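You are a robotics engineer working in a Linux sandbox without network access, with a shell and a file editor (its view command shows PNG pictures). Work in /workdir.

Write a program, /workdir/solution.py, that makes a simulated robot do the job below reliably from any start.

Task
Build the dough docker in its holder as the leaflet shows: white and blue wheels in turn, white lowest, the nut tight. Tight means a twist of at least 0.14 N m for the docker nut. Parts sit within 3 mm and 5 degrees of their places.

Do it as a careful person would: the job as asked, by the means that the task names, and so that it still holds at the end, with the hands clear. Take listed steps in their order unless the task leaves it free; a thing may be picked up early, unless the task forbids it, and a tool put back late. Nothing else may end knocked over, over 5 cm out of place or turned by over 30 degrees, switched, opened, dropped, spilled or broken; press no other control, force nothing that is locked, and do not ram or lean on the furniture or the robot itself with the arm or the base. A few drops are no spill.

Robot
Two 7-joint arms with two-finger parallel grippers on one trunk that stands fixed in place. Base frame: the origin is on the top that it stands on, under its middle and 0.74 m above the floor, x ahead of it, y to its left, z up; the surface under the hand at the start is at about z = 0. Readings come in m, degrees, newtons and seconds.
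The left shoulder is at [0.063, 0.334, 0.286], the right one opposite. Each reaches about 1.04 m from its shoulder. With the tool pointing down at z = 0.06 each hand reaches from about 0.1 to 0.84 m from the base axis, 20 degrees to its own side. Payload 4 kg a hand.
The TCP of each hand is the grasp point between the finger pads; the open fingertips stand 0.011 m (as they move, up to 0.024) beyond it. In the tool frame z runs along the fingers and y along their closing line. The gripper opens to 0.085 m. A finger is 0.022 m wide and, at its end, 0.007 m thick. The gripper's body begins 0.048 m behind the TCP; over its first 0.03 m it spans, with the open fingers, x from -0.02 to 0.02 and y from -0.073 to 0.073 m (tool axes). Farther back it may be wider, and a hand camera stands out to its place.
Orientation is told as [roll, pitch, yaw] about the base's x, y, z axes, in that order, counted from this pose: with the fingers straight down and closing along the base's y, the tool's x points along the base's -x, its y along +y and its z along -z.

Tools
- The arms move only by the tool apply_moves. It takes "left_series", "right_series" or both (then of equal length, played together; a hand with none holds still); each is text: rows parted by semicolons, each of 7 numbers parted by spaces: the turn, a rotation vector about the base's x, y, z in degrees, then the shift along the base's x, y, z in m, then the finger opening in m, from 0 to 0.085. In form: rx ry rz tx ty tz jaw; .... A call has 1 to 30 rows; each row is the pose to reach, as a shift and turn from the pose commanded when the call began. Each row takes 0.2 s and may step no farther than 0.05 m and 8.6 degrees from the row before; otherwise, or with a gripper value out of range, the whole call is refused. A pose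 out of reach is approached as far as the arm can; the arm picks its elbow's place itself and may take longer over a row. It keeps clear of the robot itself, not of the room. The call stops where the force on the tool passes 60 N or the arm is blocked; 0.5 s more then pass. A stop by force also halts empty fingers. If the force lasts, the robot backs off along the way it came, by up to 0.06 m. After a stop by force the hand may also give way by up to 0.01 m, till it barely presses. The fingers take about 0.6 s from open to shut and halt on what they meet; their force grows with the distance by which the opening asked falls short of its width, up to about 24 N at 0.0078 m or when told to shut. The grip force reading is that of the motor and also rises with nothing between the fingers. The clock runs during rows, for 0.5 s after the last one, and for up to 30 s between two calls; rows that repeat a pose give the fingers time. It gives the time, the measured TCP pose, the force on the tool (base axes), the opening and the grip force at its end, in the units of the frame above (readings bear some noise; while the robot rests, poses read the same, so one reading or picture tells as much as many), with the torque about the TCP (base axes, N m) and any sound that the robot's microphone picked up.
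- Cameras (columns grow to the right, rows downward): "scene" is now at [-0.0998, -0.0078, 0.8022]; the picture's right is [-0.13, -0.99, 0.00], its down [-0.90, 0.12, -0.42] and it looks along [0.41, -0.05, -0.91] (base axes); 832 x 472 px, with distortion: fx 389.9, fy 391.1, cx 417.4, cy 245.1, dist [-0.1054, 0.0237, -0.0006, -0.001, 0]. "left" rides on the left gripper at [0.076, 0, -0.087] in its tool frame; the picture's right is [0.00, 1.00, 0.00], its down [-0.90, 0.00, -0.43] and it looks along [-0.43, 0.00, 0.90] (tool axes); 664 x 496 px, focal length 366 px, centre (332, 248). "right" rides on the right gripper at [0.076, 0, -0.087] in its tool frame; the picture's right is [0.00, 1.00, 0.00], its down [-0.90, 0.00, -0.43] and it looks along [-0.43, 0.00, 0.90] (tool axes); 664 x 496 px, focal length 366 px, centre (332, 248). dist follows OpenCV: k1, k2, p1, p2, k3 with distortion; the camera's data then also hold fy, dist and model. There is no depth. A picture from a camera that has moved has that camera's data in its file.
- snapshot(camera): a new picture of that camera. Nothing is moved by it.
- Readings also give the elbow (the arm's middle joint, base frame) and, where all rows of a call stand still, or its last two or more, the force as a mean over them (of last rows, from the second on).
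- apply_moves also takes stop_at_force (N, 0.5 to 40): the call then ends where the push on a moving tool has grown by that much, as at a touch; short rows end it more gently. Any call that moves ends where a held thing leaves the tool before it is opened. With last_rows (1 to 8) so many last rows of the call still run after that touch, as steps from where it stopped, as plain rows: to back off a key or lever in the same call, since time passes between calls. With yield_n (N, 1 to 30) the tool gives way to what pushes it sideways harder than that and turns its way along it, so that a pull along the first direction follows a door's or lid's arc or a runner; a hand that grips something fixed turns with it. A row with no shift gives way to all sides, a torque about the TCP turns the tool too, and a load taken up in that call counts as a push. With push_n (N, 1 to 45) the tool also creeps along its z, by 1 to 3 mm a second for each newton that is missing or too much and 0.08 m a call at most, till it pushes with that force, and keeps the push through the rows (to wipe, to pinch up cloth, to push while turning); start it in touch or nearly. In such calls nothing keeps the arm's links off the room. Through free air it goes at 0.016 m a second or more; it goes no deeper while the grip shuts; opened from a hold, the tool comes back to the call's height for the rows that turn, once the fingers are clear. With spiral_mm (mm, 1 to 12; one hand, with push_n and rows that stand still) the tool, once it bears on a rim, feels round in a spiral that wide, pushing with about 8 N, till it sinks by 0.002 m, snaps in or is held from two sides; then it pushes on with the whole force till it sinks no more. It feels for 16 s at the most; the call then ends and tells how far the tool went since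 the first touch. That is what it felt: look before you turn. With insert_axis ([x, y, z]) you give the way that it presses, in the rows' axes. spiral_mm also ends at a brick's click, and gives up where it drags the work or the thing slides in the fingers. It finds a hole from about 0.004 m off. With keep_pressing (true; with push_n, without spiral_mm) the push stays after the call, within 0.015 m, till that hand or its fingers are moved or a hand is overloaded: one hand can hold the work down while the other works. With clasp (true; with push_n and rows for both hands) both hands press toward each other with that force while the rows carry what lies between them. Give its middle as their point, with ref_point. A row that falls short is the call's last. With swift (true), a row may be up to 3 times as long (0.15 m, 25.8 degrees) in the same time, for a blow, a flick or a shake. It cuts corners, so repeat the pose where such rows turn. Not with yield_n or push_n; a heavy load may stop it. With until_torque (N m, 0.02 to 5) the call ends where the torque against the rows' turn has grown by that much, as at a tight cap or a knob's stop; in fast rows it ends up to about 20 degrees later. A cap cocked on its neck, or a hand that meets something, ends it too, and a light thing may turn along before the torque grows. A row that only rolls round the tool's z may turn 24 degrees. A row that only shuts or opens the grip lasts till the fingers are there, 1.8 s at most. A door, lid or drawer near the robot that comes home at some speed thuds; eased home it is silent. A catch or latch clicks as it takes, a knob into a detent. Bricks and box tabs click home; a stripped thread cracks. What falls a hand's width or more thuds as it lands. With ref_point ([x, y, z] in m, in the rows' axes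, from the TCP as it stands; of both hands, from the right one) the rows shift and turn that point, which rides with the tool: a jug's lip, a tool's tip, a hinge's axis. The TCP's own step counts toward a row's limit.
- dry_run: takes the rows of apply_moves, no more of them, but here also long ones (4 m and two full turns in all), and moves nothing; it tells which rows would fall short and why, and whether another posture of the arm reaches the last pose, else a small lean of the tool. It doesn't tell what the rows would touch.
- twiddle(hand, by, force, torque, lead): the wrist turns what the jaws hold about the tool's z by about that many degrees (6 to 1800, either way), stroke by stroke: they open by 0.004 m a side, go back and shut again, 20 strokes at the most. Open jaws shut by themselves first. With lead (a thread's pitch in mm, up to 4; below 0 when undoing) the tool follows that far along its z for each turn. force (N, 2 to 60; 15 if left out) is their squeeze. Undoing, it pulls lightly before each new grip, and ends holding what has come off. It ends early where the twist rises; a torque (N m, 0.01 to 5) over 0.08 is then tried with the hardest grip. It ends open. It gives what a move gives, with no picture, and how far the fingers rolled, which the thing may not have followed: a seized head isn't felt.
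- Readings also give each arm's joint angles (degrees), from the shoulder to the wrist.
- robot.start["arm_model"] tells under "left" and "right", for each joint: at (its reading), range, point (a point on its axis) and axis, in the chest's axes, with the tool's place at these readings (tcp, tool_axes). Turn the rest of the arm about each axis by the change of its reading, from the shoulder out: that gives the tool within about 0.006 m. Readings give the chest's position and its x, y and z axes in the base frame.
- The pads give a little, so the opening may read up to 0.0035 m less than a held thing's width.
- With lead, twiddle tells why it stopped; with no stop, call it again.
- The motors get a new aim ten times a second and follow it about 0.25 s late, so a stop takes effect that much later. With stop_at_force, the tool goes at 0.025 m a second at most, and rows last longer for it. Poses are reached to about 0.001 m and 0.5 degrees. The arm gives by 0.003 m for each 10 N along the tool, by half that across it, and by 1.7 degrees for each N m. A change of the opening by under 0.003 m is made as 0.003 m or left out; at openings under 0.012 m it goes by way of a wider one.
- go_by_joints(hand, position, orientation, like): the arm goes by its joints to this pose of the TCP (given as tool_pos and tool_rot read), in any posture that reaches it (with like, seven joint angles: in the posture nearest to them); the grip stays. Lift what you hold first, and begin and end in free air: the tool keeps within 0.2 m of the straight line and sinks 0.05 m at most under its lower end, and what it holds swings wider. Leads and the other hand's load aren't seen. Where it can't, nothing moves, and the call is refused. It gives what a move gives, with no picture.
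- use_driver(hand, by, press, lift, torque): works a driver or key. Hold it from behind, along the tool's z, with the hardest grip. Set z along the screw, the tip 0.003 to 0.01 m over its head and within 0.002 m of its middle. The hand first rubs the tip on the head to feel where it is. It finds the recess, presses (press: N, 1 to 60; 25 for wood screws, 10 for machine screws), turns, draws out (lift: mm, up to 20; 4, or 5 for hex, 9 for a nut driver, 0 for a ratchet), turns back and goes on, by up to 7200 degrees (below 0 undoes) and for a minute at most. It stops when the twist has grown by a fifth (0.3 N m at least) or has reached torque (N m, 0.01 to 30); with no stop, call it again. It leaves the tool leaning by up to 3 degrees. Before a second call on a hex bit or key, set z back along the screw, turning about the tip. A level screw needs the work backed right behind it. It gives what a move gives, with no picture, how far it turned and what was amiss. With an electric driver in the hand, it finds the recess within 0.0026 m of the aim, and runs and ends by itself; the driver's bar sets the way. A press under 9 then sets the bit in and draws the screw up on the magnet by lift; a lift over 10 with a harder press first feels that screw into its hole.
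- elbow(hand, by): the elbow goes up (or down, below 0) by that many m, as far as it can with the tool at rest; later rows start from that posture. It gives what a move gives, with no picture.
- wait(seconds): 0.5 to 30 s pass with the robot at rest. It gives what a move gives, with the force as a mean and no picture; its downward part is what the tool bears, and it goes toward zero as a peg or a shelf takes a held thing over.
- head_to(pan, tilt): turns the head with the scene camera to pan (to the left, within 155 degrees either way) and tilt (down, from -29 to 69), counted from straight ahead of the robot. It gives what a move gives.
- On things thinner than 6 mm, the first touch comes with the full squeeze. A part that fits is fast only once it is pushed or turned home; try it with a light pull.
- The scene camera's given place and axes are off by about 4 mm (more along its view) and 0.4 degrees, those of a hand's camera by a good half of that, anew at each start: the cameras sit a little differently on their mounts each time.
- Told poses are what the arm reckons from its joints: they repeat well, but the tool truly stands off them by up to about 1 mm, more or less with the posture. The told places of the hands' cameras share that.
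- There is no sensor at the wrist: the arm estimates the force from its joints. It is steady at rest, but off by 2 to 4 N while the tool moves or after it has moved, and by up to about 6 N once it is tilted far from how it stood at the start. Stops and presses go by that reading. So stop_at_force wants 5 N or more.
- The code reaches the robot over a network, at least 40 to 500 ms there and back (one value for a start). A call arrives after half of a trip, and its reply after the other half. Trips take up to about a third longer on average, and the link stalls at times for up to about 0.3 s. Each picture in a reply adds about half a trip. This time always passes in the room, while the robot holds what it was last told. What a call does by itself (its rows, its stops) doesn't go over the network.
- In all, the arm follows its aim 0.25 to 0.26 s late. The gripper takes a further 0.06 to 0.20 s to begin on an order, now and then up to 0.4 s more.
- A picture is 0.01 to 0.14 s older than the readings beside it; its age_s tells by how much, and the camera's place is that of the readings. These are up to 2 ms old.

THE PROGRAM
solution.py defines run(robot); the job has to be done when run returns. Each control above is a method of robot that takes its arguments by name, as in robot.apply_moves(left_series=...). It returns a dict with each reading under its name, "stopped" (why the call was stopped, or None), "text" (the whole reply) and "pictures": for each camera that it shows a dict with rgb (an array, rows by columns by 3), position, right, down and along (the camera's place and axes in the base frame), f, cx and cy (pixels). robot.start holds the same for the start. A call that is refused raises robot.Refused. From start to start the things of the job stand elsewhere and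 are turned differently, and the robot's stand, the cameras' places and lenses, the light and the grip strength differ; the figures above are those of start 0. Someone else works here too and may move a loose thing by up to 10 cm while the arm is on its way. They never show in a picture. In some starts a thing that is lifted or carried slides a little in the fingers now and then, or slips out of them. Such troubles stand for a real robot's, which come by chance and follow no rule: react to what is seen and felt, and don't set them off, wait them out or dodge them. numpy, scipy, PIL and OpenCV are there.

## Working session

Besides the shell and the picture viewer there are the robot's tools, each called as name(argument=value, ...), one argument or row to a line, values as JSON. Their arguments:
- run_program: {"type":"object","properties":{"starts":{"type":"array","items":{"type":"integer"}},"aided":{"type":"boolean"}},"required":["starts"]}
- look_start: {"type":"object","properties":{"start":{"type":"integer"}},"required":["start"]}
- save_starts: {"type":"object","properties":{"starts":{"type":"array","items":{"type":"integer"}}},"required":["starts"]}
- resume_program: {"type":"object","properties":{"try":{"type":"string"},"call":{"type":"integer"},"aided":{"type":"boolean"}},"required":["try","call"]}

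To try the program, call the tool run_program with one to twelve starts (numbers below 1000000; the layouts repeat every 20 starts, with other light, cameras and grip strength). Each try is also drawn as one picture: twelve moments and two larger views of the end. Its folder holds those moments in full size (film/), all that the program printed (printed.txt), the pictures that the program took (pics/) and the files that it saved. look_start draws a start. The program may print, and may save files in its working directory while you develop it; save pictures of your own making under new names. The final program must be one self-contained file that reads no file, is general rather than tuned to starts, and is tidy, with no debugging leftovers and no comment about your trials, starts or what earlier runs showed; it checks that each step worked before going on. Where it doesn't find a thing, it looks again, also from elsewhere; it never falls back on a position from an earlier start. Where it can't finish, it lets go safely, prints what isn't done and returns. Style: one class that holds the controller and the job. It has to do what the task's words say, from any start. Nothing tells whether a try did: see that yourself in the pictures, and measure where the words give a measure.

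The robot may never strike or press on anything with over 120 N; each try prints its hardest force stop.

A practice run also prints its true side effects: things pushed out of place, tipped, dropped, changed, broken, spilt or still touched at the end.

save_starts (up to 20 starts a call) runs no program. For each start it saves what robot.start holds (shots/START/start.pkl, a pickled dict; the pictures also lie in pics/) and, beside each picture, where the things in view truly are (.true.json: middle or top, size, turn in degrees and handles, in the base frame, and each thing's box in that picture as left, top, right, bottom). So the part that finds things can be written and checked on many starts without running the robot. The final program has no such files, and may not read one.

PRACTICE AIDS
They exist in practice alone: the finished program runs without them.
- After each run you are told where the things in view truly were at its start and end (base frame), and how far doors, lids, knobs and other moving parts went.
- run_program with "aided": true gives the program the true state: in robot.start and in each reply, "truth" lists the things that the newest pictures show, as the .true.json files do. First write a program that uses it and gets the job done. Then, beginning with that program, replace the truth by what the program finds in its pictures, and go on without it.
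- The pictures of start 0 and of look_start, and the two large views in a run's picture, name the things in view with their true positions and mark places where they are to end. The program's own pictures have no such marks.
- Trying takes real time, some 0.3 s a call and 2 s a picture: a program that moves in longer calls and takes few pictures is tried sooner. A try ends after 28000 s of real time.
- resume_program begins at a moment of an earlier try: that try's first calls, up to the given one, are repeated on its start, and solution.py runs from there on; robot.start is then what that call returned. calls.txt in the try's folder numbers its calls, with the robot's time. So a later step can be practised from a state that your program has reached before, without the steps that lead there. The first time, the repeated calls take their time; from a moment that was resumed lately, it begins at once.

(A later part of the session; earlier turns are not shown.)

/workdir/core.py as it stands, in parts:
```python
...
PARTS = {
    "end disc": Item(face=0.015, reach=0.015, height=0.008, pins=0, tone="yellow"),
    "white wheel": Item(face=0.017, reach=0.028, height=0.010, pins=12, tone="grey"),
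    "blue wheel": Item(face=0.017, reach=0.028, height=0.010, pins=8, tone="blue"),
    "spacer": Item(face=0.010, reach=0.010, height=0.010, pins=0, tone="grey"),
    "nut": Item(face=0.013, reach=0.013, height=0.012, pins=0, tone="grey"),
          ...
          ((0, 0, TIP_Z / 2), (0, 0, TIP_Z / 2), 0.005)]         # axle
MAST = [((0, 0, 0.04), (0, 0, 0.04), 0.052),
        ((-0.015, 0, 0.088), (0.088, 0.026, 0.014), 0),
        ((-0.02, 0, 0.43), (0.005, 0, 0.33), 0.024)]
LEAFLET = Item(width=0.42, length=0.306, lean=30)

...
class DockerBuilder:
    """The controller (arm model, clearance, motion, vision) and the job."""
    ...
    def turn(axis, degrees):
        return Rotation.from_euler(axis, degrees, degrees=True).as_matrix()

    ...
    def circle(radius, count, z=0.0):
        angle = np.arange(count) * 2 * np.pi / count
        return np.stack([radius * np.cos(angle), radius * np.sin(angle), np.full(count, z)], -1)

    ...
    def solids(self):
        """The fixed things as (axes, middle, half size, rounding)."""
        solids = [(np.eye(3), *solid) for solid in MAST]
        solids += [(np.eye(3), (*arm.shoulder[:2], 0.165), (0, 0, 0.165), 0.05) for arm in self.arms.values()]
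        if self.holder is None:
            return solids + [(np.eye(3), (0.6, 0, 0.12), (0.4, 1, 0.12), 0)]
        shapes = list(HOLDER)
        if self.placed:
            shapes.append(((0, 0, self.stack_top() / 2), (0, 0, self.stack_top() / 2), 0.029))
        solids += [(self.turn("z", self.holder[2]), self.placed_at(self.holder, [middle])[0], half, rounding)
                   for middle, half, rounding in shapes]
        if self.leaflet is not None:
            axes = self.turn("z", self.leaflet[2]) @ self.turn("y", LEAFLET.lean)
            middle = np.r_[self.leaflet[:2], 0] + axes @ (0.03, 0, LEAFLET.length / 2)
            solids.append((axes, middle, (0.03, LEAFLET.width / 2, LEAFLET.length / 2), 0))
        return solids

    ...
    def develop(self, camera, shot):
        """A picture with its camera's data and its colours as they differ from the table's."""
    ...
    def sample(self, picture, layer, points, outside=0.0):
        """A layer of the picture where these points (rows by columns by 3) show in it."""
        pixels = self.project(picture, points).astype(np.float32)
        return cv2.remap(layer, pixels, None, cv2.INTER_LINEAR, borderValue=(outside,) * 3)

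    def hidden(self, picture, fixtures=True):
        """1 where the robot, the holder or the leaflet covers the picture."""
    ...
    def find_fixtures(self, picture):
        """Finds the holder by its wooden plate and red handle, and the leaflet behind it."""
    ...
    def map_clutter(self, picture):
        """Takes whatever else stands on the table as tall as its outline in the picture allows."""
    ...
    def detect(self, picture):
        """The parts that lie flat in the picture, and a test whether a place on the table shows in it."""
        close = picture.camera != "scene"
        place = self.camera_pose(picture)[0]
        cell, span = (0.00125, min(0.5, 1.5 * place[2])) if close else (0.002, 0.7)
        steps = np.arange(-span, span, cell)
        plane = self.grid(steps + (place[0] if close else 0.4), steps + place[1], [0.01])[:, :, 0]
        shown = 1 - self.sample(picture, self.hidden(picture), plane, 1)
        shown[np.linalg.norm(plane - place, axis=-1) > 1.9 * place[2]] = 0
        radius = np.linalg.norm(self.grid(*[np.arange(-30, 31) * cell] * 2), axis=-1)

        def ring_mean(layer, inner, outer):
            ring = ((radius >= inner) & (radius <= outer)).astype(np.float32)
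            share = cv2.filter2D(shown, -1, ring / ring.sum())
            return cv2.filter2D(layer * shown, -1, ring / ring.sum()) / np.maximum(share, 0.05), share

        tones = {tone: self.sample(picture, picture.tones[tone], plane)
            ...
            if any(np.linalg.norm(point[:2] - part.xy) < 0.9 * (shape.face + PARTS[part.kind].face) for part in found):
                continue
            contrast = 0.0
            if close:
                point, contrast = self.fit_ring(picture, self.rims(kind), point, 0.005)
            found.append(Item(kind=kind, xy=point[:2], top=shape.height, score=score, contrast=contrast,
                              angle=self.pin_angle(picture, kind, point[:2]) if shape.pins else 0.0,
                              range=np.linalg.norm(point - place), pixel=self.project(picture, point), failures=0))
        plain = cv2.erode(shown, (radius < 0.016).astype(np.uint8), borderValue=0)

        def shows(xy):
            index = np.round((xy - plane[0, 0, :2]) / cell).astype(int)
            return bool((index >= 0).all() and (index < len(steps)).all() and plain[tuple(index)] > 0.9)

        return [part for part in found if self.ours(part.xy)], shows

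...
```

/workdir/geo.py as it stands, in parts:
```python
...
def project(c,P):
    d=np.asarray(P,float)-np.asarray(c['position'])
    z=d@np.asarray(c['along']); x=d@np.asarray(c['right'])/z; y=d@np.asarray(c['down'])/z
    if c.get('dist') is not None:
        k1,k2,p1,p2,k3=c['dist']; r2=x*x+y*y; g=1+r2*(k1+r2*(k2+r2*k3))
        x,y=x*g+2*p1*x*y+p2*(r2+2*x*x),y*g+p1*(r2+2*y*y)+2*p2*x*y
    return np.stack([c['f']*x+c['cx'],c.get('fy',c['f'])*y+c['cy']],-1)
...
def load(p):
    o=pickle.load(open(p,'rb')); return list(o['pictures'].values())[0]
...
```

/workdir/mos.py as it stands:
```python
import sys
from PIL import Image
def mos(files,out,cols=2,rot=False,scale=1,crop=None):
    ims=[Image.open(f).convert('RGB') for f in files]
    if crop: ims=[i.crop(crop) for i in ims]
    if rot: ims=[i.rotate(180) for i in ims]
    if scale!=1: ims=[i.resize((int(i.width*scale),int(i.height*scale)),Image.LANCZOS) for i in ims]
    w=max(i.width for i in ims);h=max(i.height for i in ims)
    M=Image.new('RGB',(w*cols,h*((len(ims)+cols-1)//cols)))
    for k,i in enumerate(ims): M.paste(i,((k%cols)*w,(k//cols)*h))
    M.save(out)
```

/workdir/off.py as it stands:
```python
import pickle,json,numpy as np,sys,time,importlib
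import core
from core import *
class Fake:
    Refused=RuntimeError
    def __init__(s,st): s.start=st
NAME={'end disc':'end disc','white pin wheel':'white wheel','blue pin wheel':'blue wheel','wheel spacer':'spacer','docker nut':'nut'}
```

View /workdir/start0/pics/000_scene.png

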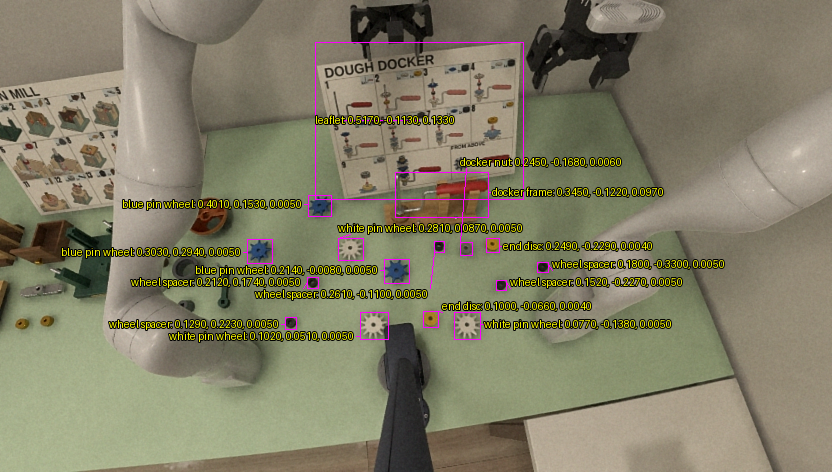

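```bash
cd /workdir; cat > t3.py <<'E'
from off import *
from PIL import Image
s=int(sys.argv[1])
st=pickle.load(open(f'shots/{s}/start.pkl','rb')); b=DockerBuilder(Fake(st))
p=b.develop('scene',st['pictures']['scene']);ok=b.find_fixtures(p)
m=b.hidden(p)
im=st['pictures']['scene']['rgb'].copy(); im[m>0]=(im[m>0]*0.6+[100,0,0]).astype(np.uint8)
Image.fromarray(im).save('/tmp/a.png'); print(m.mean())
E
python3 t3.py 0
```

```text
0.3669685
```

View /tmp/a.png

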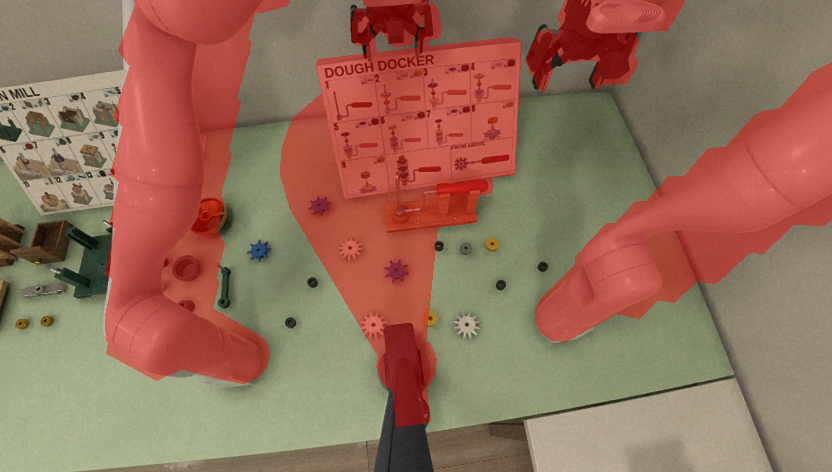

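```bash
cd /workdir; ls runs/002_start0 runs/002_start0/film | head -60; for s in 0 1 2 3 4 5 6 7; do python3 - <<E
import pickle
st=pickle.load(open('shots/$s/start.pkl','rb'))
p=st['pictures']['scene']; print($s,p['position'],p['along'],st['head pan, tilt'],st['chest position'])
E
done
```

```text
runs/002_start0:
a1.pkl
a1.png
a10.pkl
a10.png
a11.pkl
a11.png
a12.pkl
a12.png
a2.pkl
a2.png
a3.pkl
a3.png
a4.pkl
a4.png
a5.pkl
a5.png
a6.pkl
a6.png
a7.pkl
a7.png
a8.pkl
a8.png
a9.pkl
a9.png
calls.txt
film
film.png
pics
printed.txt
solution.py

runs/002_start0/film:
00_0s.png
01_7s.png
02_7s.png
03_13s.png
04_19s.png
05_24s.png
06_24s.png
07_31s.png
08_38s.png
09_38s.png
10_38s.png
11_38s.png
0 [-0.0998 -0.0078  0.8022] [ 0.4127 -0.0532 -0.9093] [-7.4, 65.4] [0.0, 0.0001, 0.2858]
1 [-0.0947  0.019   0.809 ] [ 0.4894  0.1428 -0.8603] [16.2, 59.4] [0.0, -0.0, 0.2857]
2 [-0.1029 -0.0145  0.8007] [ 0.3816 -0.0967 -0.9193] [-14.2, 66.8] [-0.0, -0.0003, 0.2858]
3 [-0.0957 -0.0135  0.8068] [ 0.4702 -0.0981 -0.8771] [-11.8, 61.3] [-0.0001, 0.0001, 0.2856]
4 [-0.0993  0.021   0.8053] [ 0.4351  0.1511 -0.8876] [19.1, 62.6] [-0.0002, -0.0002, 0.286]
5 [-0.0995  0.0168  0.804 ] [ 0.4258  0.1189 -0.897 ] [15.6, 63.8] [-0.0001, -0.0001, 0.2859]
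6 [-0.1087 -0.0235  0.7989] [ 0.3296 -0.1506 -0.932 ] [-24.6, 68.8] [0.0002, -0.0, 0.2858]
7 [-0.1061 -0.0189  0.7994] [ 0.3506 -0.1219 -0.9286] [-19.2, 68.2] [-0.0, -0.0, 0.2858]
```

View /workdir/runs/002_start0/film/00_0s.png

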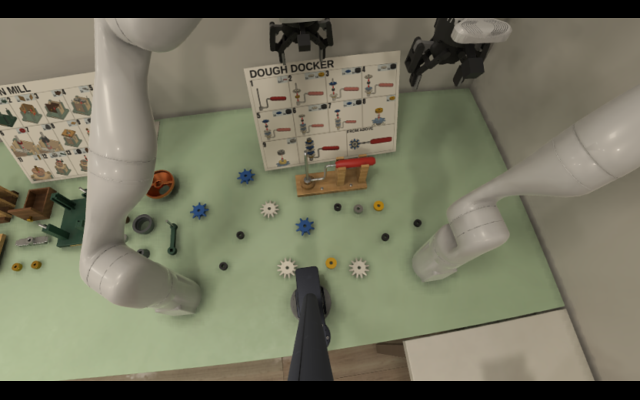

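```bash
cd /workdir; python3 -c "
from mos import *
mos([f'shots/{s}/pics/000_scene.png' for s in (1,6,4,3)],'/tmp/b.png',2)"
```

```text
(no output)
```

View /tmp/b.png

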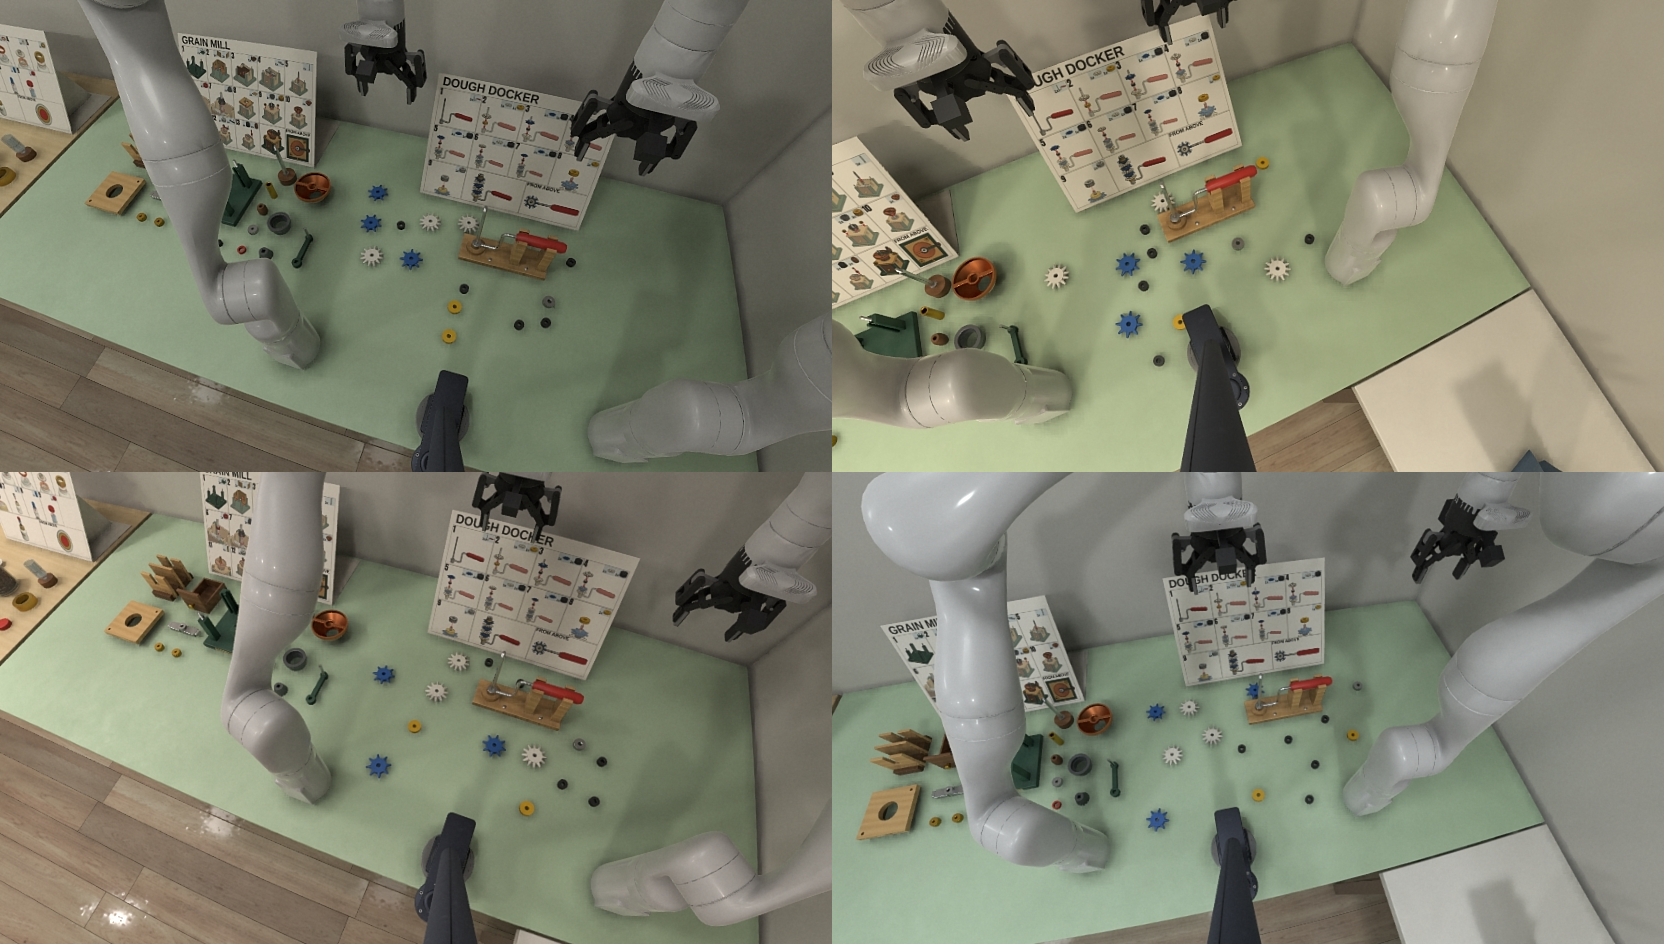

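```bash
cd /workdir; python3 - <<'E'
s=open('core.py').read()
s=s.replace('''MAST = [((0, 0, 0.04), (0, 0, 0.04), 0.052),
        ((-0.015, 0, 0.088), (0.088, 0.026, 0.014), 0),
        ((-0.02, 0, 0.43), (0.005, 0, 0.33), 0.024)]
''','''# The head's mast as (backward lean, middle, half size, rounding), in the base frame.
MAST = [(0, (0, 0, 0.04), (0, 0, 0.04), 0.052),
        (0, (-0.015, 0, 0.088), (0.088, 0.026, 0.014), 0),
        (13, (-0.09, 0, 0.40), (0.005, 0, 0.32), 0.024)]
''')
s=s.replace('solids = [(np.eye(3), *solid) for solid in MAST]','solids = [(self.turn("y", -lean), *solid) for lean, *solid in MAST]')
open('core.py','w').write(s)
E
cat > t3.py <<'E'
from off import *
from PIL import Image
from mos import mos
fs=[]
for s in map(int,sys.argv[2:]):
    cn=sys.argv[1]
    st=pickle.load(open(f'shots/{s}/start.pkl','rb')); b=DockerBuilder(Fake(st))
    p=b.develop('scene',st['pictures']['scene']);ok=b.find_fixtures(p)
    p=b.develop(cn,st['pictures'][cn])
    m=b.hidden(p)
    im=st['pictures'][cn]['rgb'].copy(); im[m>0]=(im[m>0]*0.6+[100,0,0]).astype(np.uint8)
    Image.fromarray(im).save(f'/tmp/a{s}.png'); fs.append(f'/tmp/a{s}.png')
mos(fs,'/tmp/a.png',2)
E
python3 t3.py scene 0 1 6 3
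```

```text
(no output)
```

View /tmp/a.png

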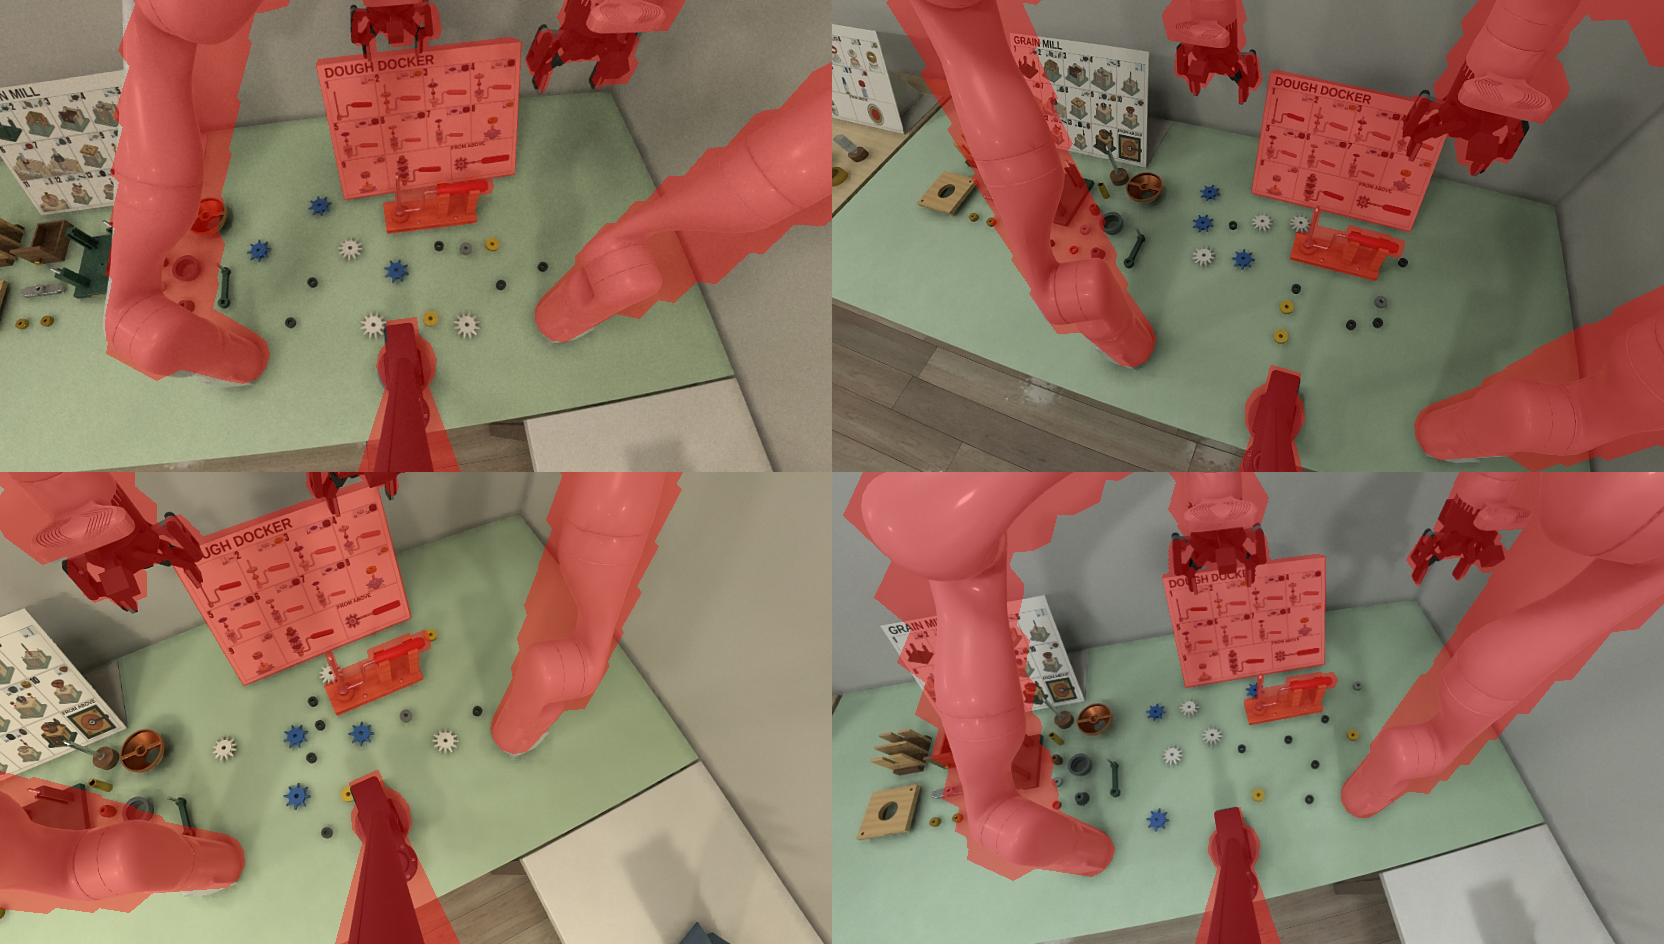

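```bash
cd /workdir; cat > t2.py <<'E'
from off import *
import collections
np.set_printoptions(precision=3,suppress=True)
cams=sys.argv[1].split(',')
cnt=collections.Counter(); rows=[]
for s in range(20):
    st=pickle.load(open(f'shots/{s}/start.pkl','rb')); b=DockerBuilder(Fake(st))
    th=json.load(open(f'shots/{s}/pics/000_scene.true.json'))['things']
    p=b.develop('scene',st['pictures']['scene']);ok=b.find_fixtures(p); b.map_clutter(p)
    T=[(NAME[x['name']],np.array(x['centre'][:2]),x['yaw']) for x in th if x['name'] in NAME]
    for cn in cams:
        p=b.develop(cn,st['pictures'][cn]);found,shows=b.detect(p)
        for k,xy,yaw in T:
            m=[f for f in found if np.linalg.norm(f.xy-xy)<0.022]
            if not m:
                if shows(xy): rows.append(f"{s} {cn} MISS {k} {xy}"); cnt[cn,'miss']+=1
                else: cnt[cn,'hidden']+=1
            elif m[0].kind!=k: rows.append(f"{s} {cn} {k} as {m[0].kind} {m[0].score:.2f} {m[0].contrast:.2f} r{m[0].range:.2f}"); cnt[cn,'kind']+=1
            else: cnt[cn,'ok']+=1
        for f in found:
            if min(np.linalg.norm(f.xy-xy) for k,xy,_ in T)>0.022: rows.append(f"{s} {cn} FALSE {f.kind} {f.xy} {f.score:.2f} {f.contrast:.2f} d{np.linalg.norm(f.xy-b.holder[:2]):.2f}"); cnt[cn,'false']+=1
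print(dict(cnt)); print('\n'.join(rows[:int(sys.argv[2])]))
E
time python3 t2.py scene 50
```

```text
{('scene', 'ok'): 268, ('scene', 'false'): 43, ('scene', 'hidden'): 11}
0 scene FALSE spacer [0.178 0.372] 0.76 0.00 d0.43
0 scene FALSE spacer [0.248 0.374] 0.65 0.00 d0.41
0 scene FALSE spacer [0.366 0.382] 0.48 0.00 d0.41
1 scene FALSE spacer [0.302 0.413] 0.82 0.00 d0.41
1 scene FALSE white wheel [-0.09   0.059] 0.70 0.00 d0.48
1 scene FALSE spacer [0.23  0.411] 0.64 0.00 d0.43
1 scene FALSE spacer [0.284 0.413] 0.53 0.00 d0.41
2 scene FALSE spacer [0.258 0.364] 0.72 0.00 d0.41
2 scene FALSE white wheel [ 0.698 -0.336] 0.66 0.00 d0.46
2 scene FALSE spacer [0.186 0.36 ] 0.66 0.00 d0.43
2 scene FALSE spacer [0.384 0.366] 0.51 0.00 d0.40
3 scene FALSE spacer [0.262 0.267] 0.71 0.00 d0.41
3 scene FALSE spacer [0.192 0.267] 0.59 0.00 d0.43
4 scene FALSE spacer [0.32  0.413] 0.57 0.00 d0.41
4 scene FALSE nut [0.445 0.418] 0.50 0.00 d0.41
5 scene FALSE spacer [0.308 0.519] 0.51 0.00 d0.41
6 scene FALSE spacer [0.2   0.369] 0.78 0.00 d0.41
6 scene FALSE spacer [0.152 0.369] 0.51 0.00 d0.42
7 scene FALSE spacer [0.186 0.313] 0.74 0.00 d0.43
7 scene FALSE spacer [0.252 0.313] 0.67 0.00 d0.41
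8 scene FALSE spacer [0.196 0.367] 0.72 0.00 d0.43
8 scene FALSE white wheel [-0.074 -0.697] 0.65 0.00 d0.79
8 scene FALSE white wheel [-0.034 -0.697] 0.65 0.00 d0.77
8 scene FALSE spacer [0.262 0.367] 0.63 0.00 d0.41
9 scene FALSE spacer [0.262 0.47 ] 0.56 0.00 d0.41
10 scene FALSE spacer [0.31  0.418] 0.73 0.00 d0.41
10 scene FALSE spacer [0.24  0.416] 0.58 0.00 d0.43
10 scene FALSE spacer [0.432 0.424] 0.48 0.00 d0.41
11 scene FALSE spacer [0.186 0.267] 0.57 0.00 d0.43
11 scene FALSE spacer [0.256 0.269] 0.56 0.00 d0.41
12 scene FALSE spacer [0.234 0.413] 0.63 0.00 d0.43
12 scene FALSE spacer [0.428 0.419] 0.58 0.00 d0.40
12 scene FALSE spacer [0.302 0.415] 0.55 0.00 d0.41
14 scene FALSE spacer [0.26  0.467] 0.61 0.00 d0.41
16 scene FALSE spacer [0.24  0.322] 0.71 0.00 d0.43
16 scene FALSE spacer [0.306 0.32 ] 0.68 0.00 d0.41
17 scene FALSE spacer [0.308 0.42 ] 0.65 0.00 d0.41
18 scene FALSE white wheel [-0.012 -0.683] 0.73 0.00 d0.72
18 scene FALSE white wheel [-0.044 -0.683] 0.72 0.00 d0.74
18 scene FALSE spacer [0.206 0.361] 0.62 0.00 d0.40
18 scene FALSE spacer [0.152 0.361] 0.49 0.00 d0.42
19 scene FALSE spacer [0.382 0.427] 0.52 0.00 d0.40
19 scene FALSE spacer [0.26  0.421] 0.46 0.00 d0.41
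real	0m41.702s
user	0m42.203s
sys	0m0.579s
```

```bash
cd /workdir; python3 - <<'E'
s=open('core.py').read()
s=s.replace('''        plain = cv2.erode(shown, (radius < 0.016).astype(np.uint8), borderValue=0)
''','''        for part in found:
            ring = self.circle(PARTS[part.kind].reach + 0.007, 48, 0.003) + (*part.xy, 0)
            bare = np.maximum(self.sample(picture, picture.tones["table"], ring[None], 1),
                              self.sample(picture, hidden, ring[None], 1))[0]
            for other in found:
                bare[np.linalg.norm(ring[:, :2] - other.xy, axis=1) < PARTS[other.kind].reach + 0.006] = 1
            part.alone = ndimage.uniform_filter1d(bare, 3, mode="wrap").min()
        plain = cv2.erode(shown, (radius < 0.016).astype(np.uint8), borderValue=0)
''')
s=s.replace('''        shown = 1 - self.sample(picture, self.hidden(picture), plane, 1)
''','''        hidden = self.hidden(picture)
        shown = 1 - self.sample(picture, hidden, plane, 1)
''')
open('core.py','w').write(s)
E
cat > t4.py <<'E'
from off import *
import collections
np.set_printoptions(precision=2,suppress=True,linewidth=200)
G=collections.defaultdict(list)
for s in range(20):
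    st=pickle.load(open(f'shots/{s}/start.pkl','rb')); b=DockerBuilder(Fake(st))
    th=json.load(open(f'shots/{s}/pics/000_scene.true.json'))['things']
    p=b.develop('scene',st['pictures']['scene']);ok=b.find_fixtures(p); b.map_clutter(p)
    T=[(NAME[x['name']],np.array(x['centre'][:2]),x['yaw']) for x in th if x['name'] in NAME]
    for cn in ('scene','left','right'):
        p=b.develop(cn,st['pictures'][cn]);found,shows=b.detect(p)
        for f in found:
            k,xy,_=min(T,key=lambda t:np.linalg.norm(f.xy-t[1]))
            lab='false' if np.linalg.norm(f.xy-xy)>0.022 else 'ok' if k==f.kind else 'kind'
            G[cn=='scene',lab].append((f.alone,f.score,f.contrast,f.range,s))
for k,v in G.items():
    v=np.array(v); print(k,len(v))
    for i,n in enumerate(['alone','score','contrast']):
        w=np.sort(v[:,i]); print('   ',n,w[:12] if k[1]=='ok' else w[::-1][:12])
E
time python3 t4.py
```

```text
(True, 'ok') 268
    alone [0.   0.   0.   0.   0.   0.   0.   0.   0.   0.   0.   0.01]
    score [0.46 0.63 0.69 0.74 0.76 0.77 0.78 0.79 0.81 0.83 0.83 0.84]
    contrast [0. 0. 0. 0. 0. 0. 0. 0. 0. 0. 0. 0.]
(True, 'false') 43
    alone [0.37 0.26 0.21 0.   0.   0.   0.   0.   0.   0.   0.   0.  ]
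    score [0.82 0.78 0.76 0.74 0.73 0.73 0.72 0.72 0.72 0.71 0.71 0.7 ]
    contrast [0. 0. 0. 0. 0. 0. 0. 0. 0. 0. 0. 0.]
(False, 'ok') 233
    alone [0.   0.   0.02 0.06 0.16 0.54 0.54 0.6  0.62 0.68 0.77 0.85]
    score [0.5  0.56 0.64 0.71 0.74 0.74 0.75 0.77 0.79 0.79 0.81 0.83]
    contrast [0.33 0.33 0.35 0.36 0.37 0.37 0.39 0.42 0.42 0.43 0.45 0.45]
(False, 'false') 123
    alone [1. 1. 1. 1. 1. 1. 1. 1. 1. 1. 1. 1.]
    score [1.04 1.04 1.03 1.03 1.01 1.01 0.99 0.97 0.97 0.95 0.89 0.87]
    contrast [0.73 0.64 0.62 0.59 0.58 0.55 0.52 0.51 0.51 0.5  0.5  0.49]
(False, 'kind') 9
    alone [1.   1.   1.   0.69 0.48 0.31 0.07 0.   0.  ]
    score [0.97 0.95 0.91 0.87 0.82 0.64 0.59 0.49 0.47]
    contrast [0.56 0.54 0.54 0.5  0.5  0.47 0.43 0.35 0.31]
real	1m35.845s
user	1m36.701s
sys	0m0.888s
```

```bash
cd /workdir; cat > t4.py <<'E'
from off import *
import collections
from PIL import Image, ImageDraw
def crop(rgb,px,r,txt):
    im=Image.fromarray(rgb).crop((int(px[0]-r),int(px[1]-r),int(px[0]+r),int(px[1]+r))).resize((130,130),Image.LANCZOS)
    ImageDraw.Draw(im).text((1,1),txt,fill=(255,0,0)); return im
def sheet(ims,out,cols=12):
    M=Image.new('RGB',(130*cols,130*max(1,(len(ims)+cols-1)//cols)))
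    for k,i in enumerate(ims): M.paste(i,((k%cols)*130,(k//cols)*130))
    M.save(out)
if __name__=='__main__':
  A=[];B=[]
  for s in range(20):
    st=pickle.load(open(f'shots/{s}/start.pkl','rb')); b=DockerBuilder(Fake(st))
    th=sum((json.load(open(f'shots/{s}/pics/000_{c}.true.json'))['things'] for c in ('scene','left','right')),[])
    p=b.develop('scene',st['pictures']['scene']);ok=b.find_fixtures(p); b.map_clutter(p)
    T=[(NAME[x['name']],np.array(x['centre'][:2]),x['yaw']) for x in th if x['name'] in NAME]
    for cn in ('scene','left','right'):
        p=b.develop(cn,st['pictures'][cn]);found,shows=b.detect(p)
        for f in found:
            k,xy,_=min(T,key=lambda t:np.linalg.norm(f.xy-t[1]))
            lab='false' if np.linalg.norm(f.xy-xy)>0.022 else 'ok' if k==f.kind else 'kind'
            im=crop(st['pictures'][cn]['rgb'],f.pixel,0.05*p.focal[0]/f.range,f'{s}{cn[0]} {f.kind[:6]} {lab}\n{f.alone:.1f} {f.score:.2f} {f.contrast:.2f}')
            if lab=='ok' and f.alone<0.5: A.append(im)
            if lab!='ok' and (f.alone>0.5 or lab=='kind'): B.append(im)
  print(len(A),len(B)); sheet(A[:36]+B[:60],'/tmp/a.png')
E
time python3 t4.py
```

```text
52 34
real	1m37.810s
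user	1m38.727s
sys	0m0.819s
```

View /tmp/a.png

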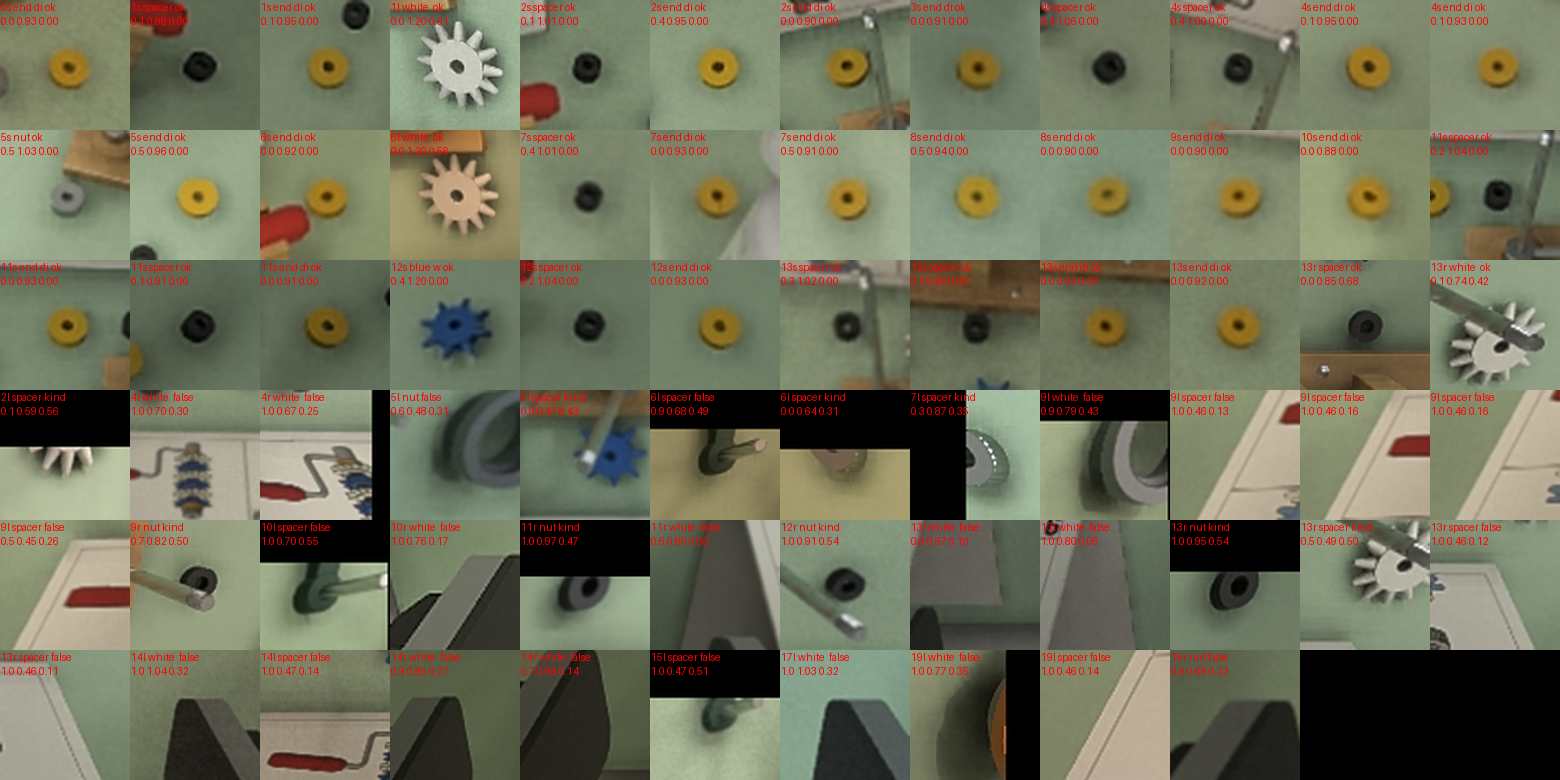

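```bash
cd /workdir; python3 t3.py left 17 14 9 13
```

```text
(no output)
```

View /tmp/a.png

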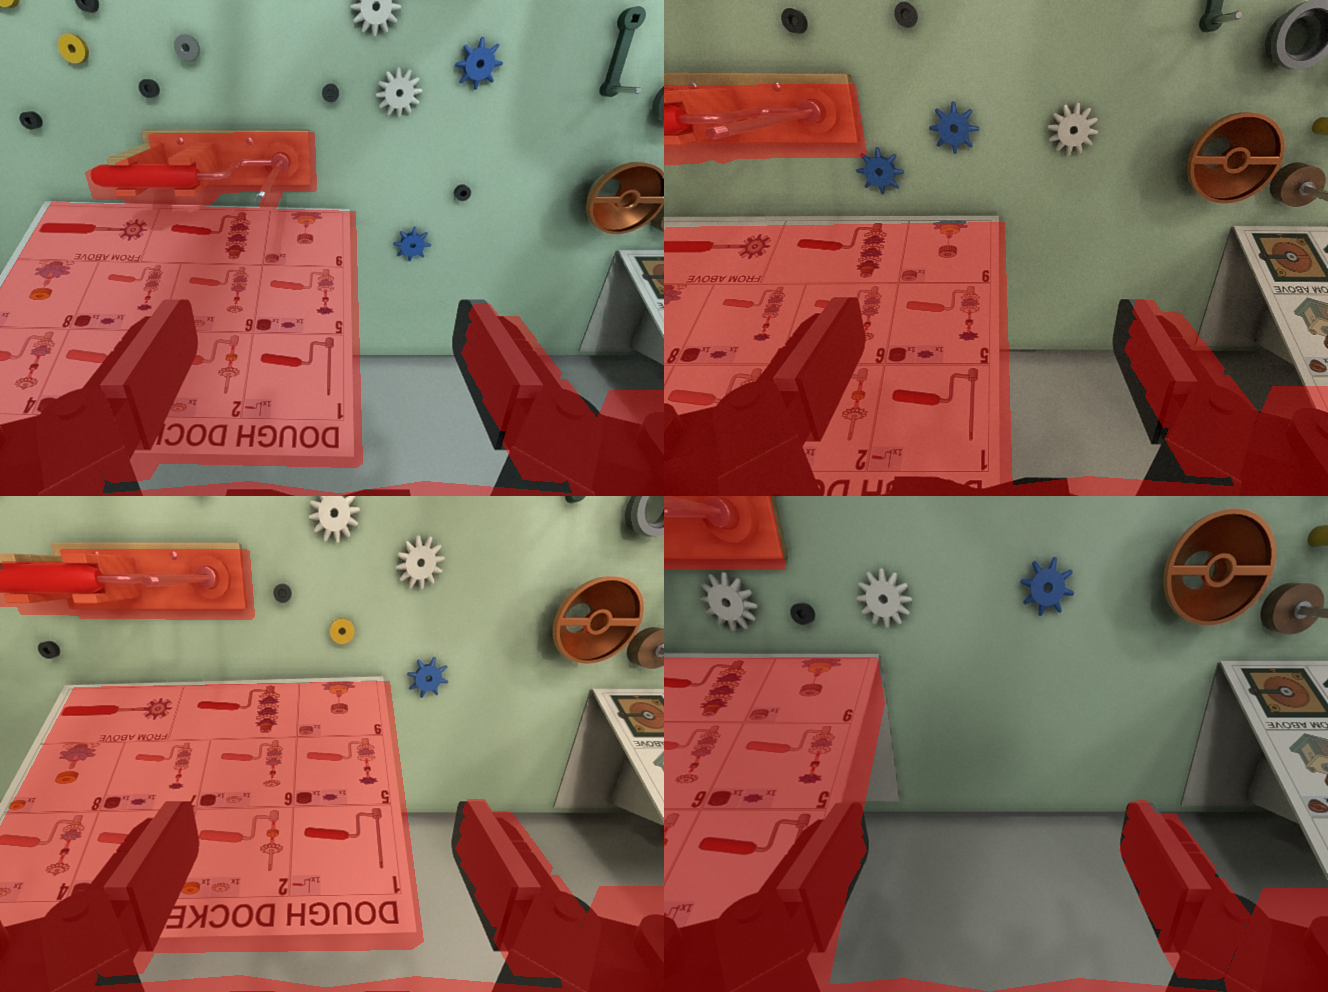

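```bash
cd /workdir; ls runs/006_start0/*.png runs/007_start0/*.png runs/008_start0/*.png runs/005_start0/*.png | tr '\n' ' '; python3 - <<'E'
from geo import *
import glob
from PIL import Image, ImageDraw
ims=[]
for f in sorted(glob.glob('runs/00[2-8]_start0/*.pkl')):
    c=load(f)
    if c.get('dist') is not None: continue
    P=np.array([0.345,-0.033,0.179]); d=P-c['position']
    if d@c['along']<0.05 or np.linalg.norm(d)>0.25: continue
    uv=project(c,P)
    if not(10<uv[0]<654 and 10<uv[1]<486): continue
    r=0.02*366/np.linalg.norm(d)
    im=Image.fromarray(c['rgb']).crop((int(uv[0]-r),int(uv[1]-r),int(uv[0]+r),int(uv[1]+r))).resize((200,200),Image.LANCZOS)
    ImageDraw.Draw(im).text((1,1),f[5:8]+f[15:-4]+f' {np.degrees(np.arccos(-d[2]/np.linalg.norm(d))):.0f} {np.linalg.norm(d):.2f}',fill=(255,0,0)); ims.append(im)
M=Image.new('RGB',(200*7,200*((len(ims)+6)//7)))
for k,i in enumerate(ims): M.paste(i,((k%7)*200,(k//7)*200))
M.save('/tmp/a.png');print(len(ims))
E
```

```text
runs/005_start0/film.png runs/006_start0/b0.png runs/006_start0/b1.png runs/006_start0/b2.png runs/006_start0/b3.png runs/006_start0/c0.png runs/006_start0/c1.png runs/006_start0/d0.png runs/006_start0/d1.png runs/006_start0/d10.png runs/006_start0/d11.png runs/006_start0/d12.png runs/006_start0/d2.png runs/006_start0/d3.png runs/006_start0/d4.png runs/006_start0/d5.png runs/006_start0/d6.png runs/006_start0/d7.png runs/006_start0/d8.png runs/006_start0/d9.png runs/006_start0/film.png runs/006_start0/m0.png runs/006_start0/m1.png runs/007_start0/d0.png runs/007_start0/d1.png runs/007_start0/d2.png runs/007_start0/d3.png runs/007_start0/d4.png runs/007_start0/d5.png runs/007_start0/d6.png runs/007_start0/d7.png runs/007_start0/d8.png runs/007_start0/e0.png runs/007_start0/e1.png runs/007_start0/e2.png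 runs/007_start0/film.png runs/008_start0/blue0.png runs/008_start0/blue1.png runs/008_start0/blue2.png runs/008_start0/blue3.png runs/008_start0/blue4.png runs/008_start0/blue5.png runs/008_start0/blue6.png runs/008_start0/film.png runs/008_start0/w.png runs/008_start0/white0.png runs/008_start0/white1.png runs/008_start0/white2.png runs/008_start0/white3.png 8
```

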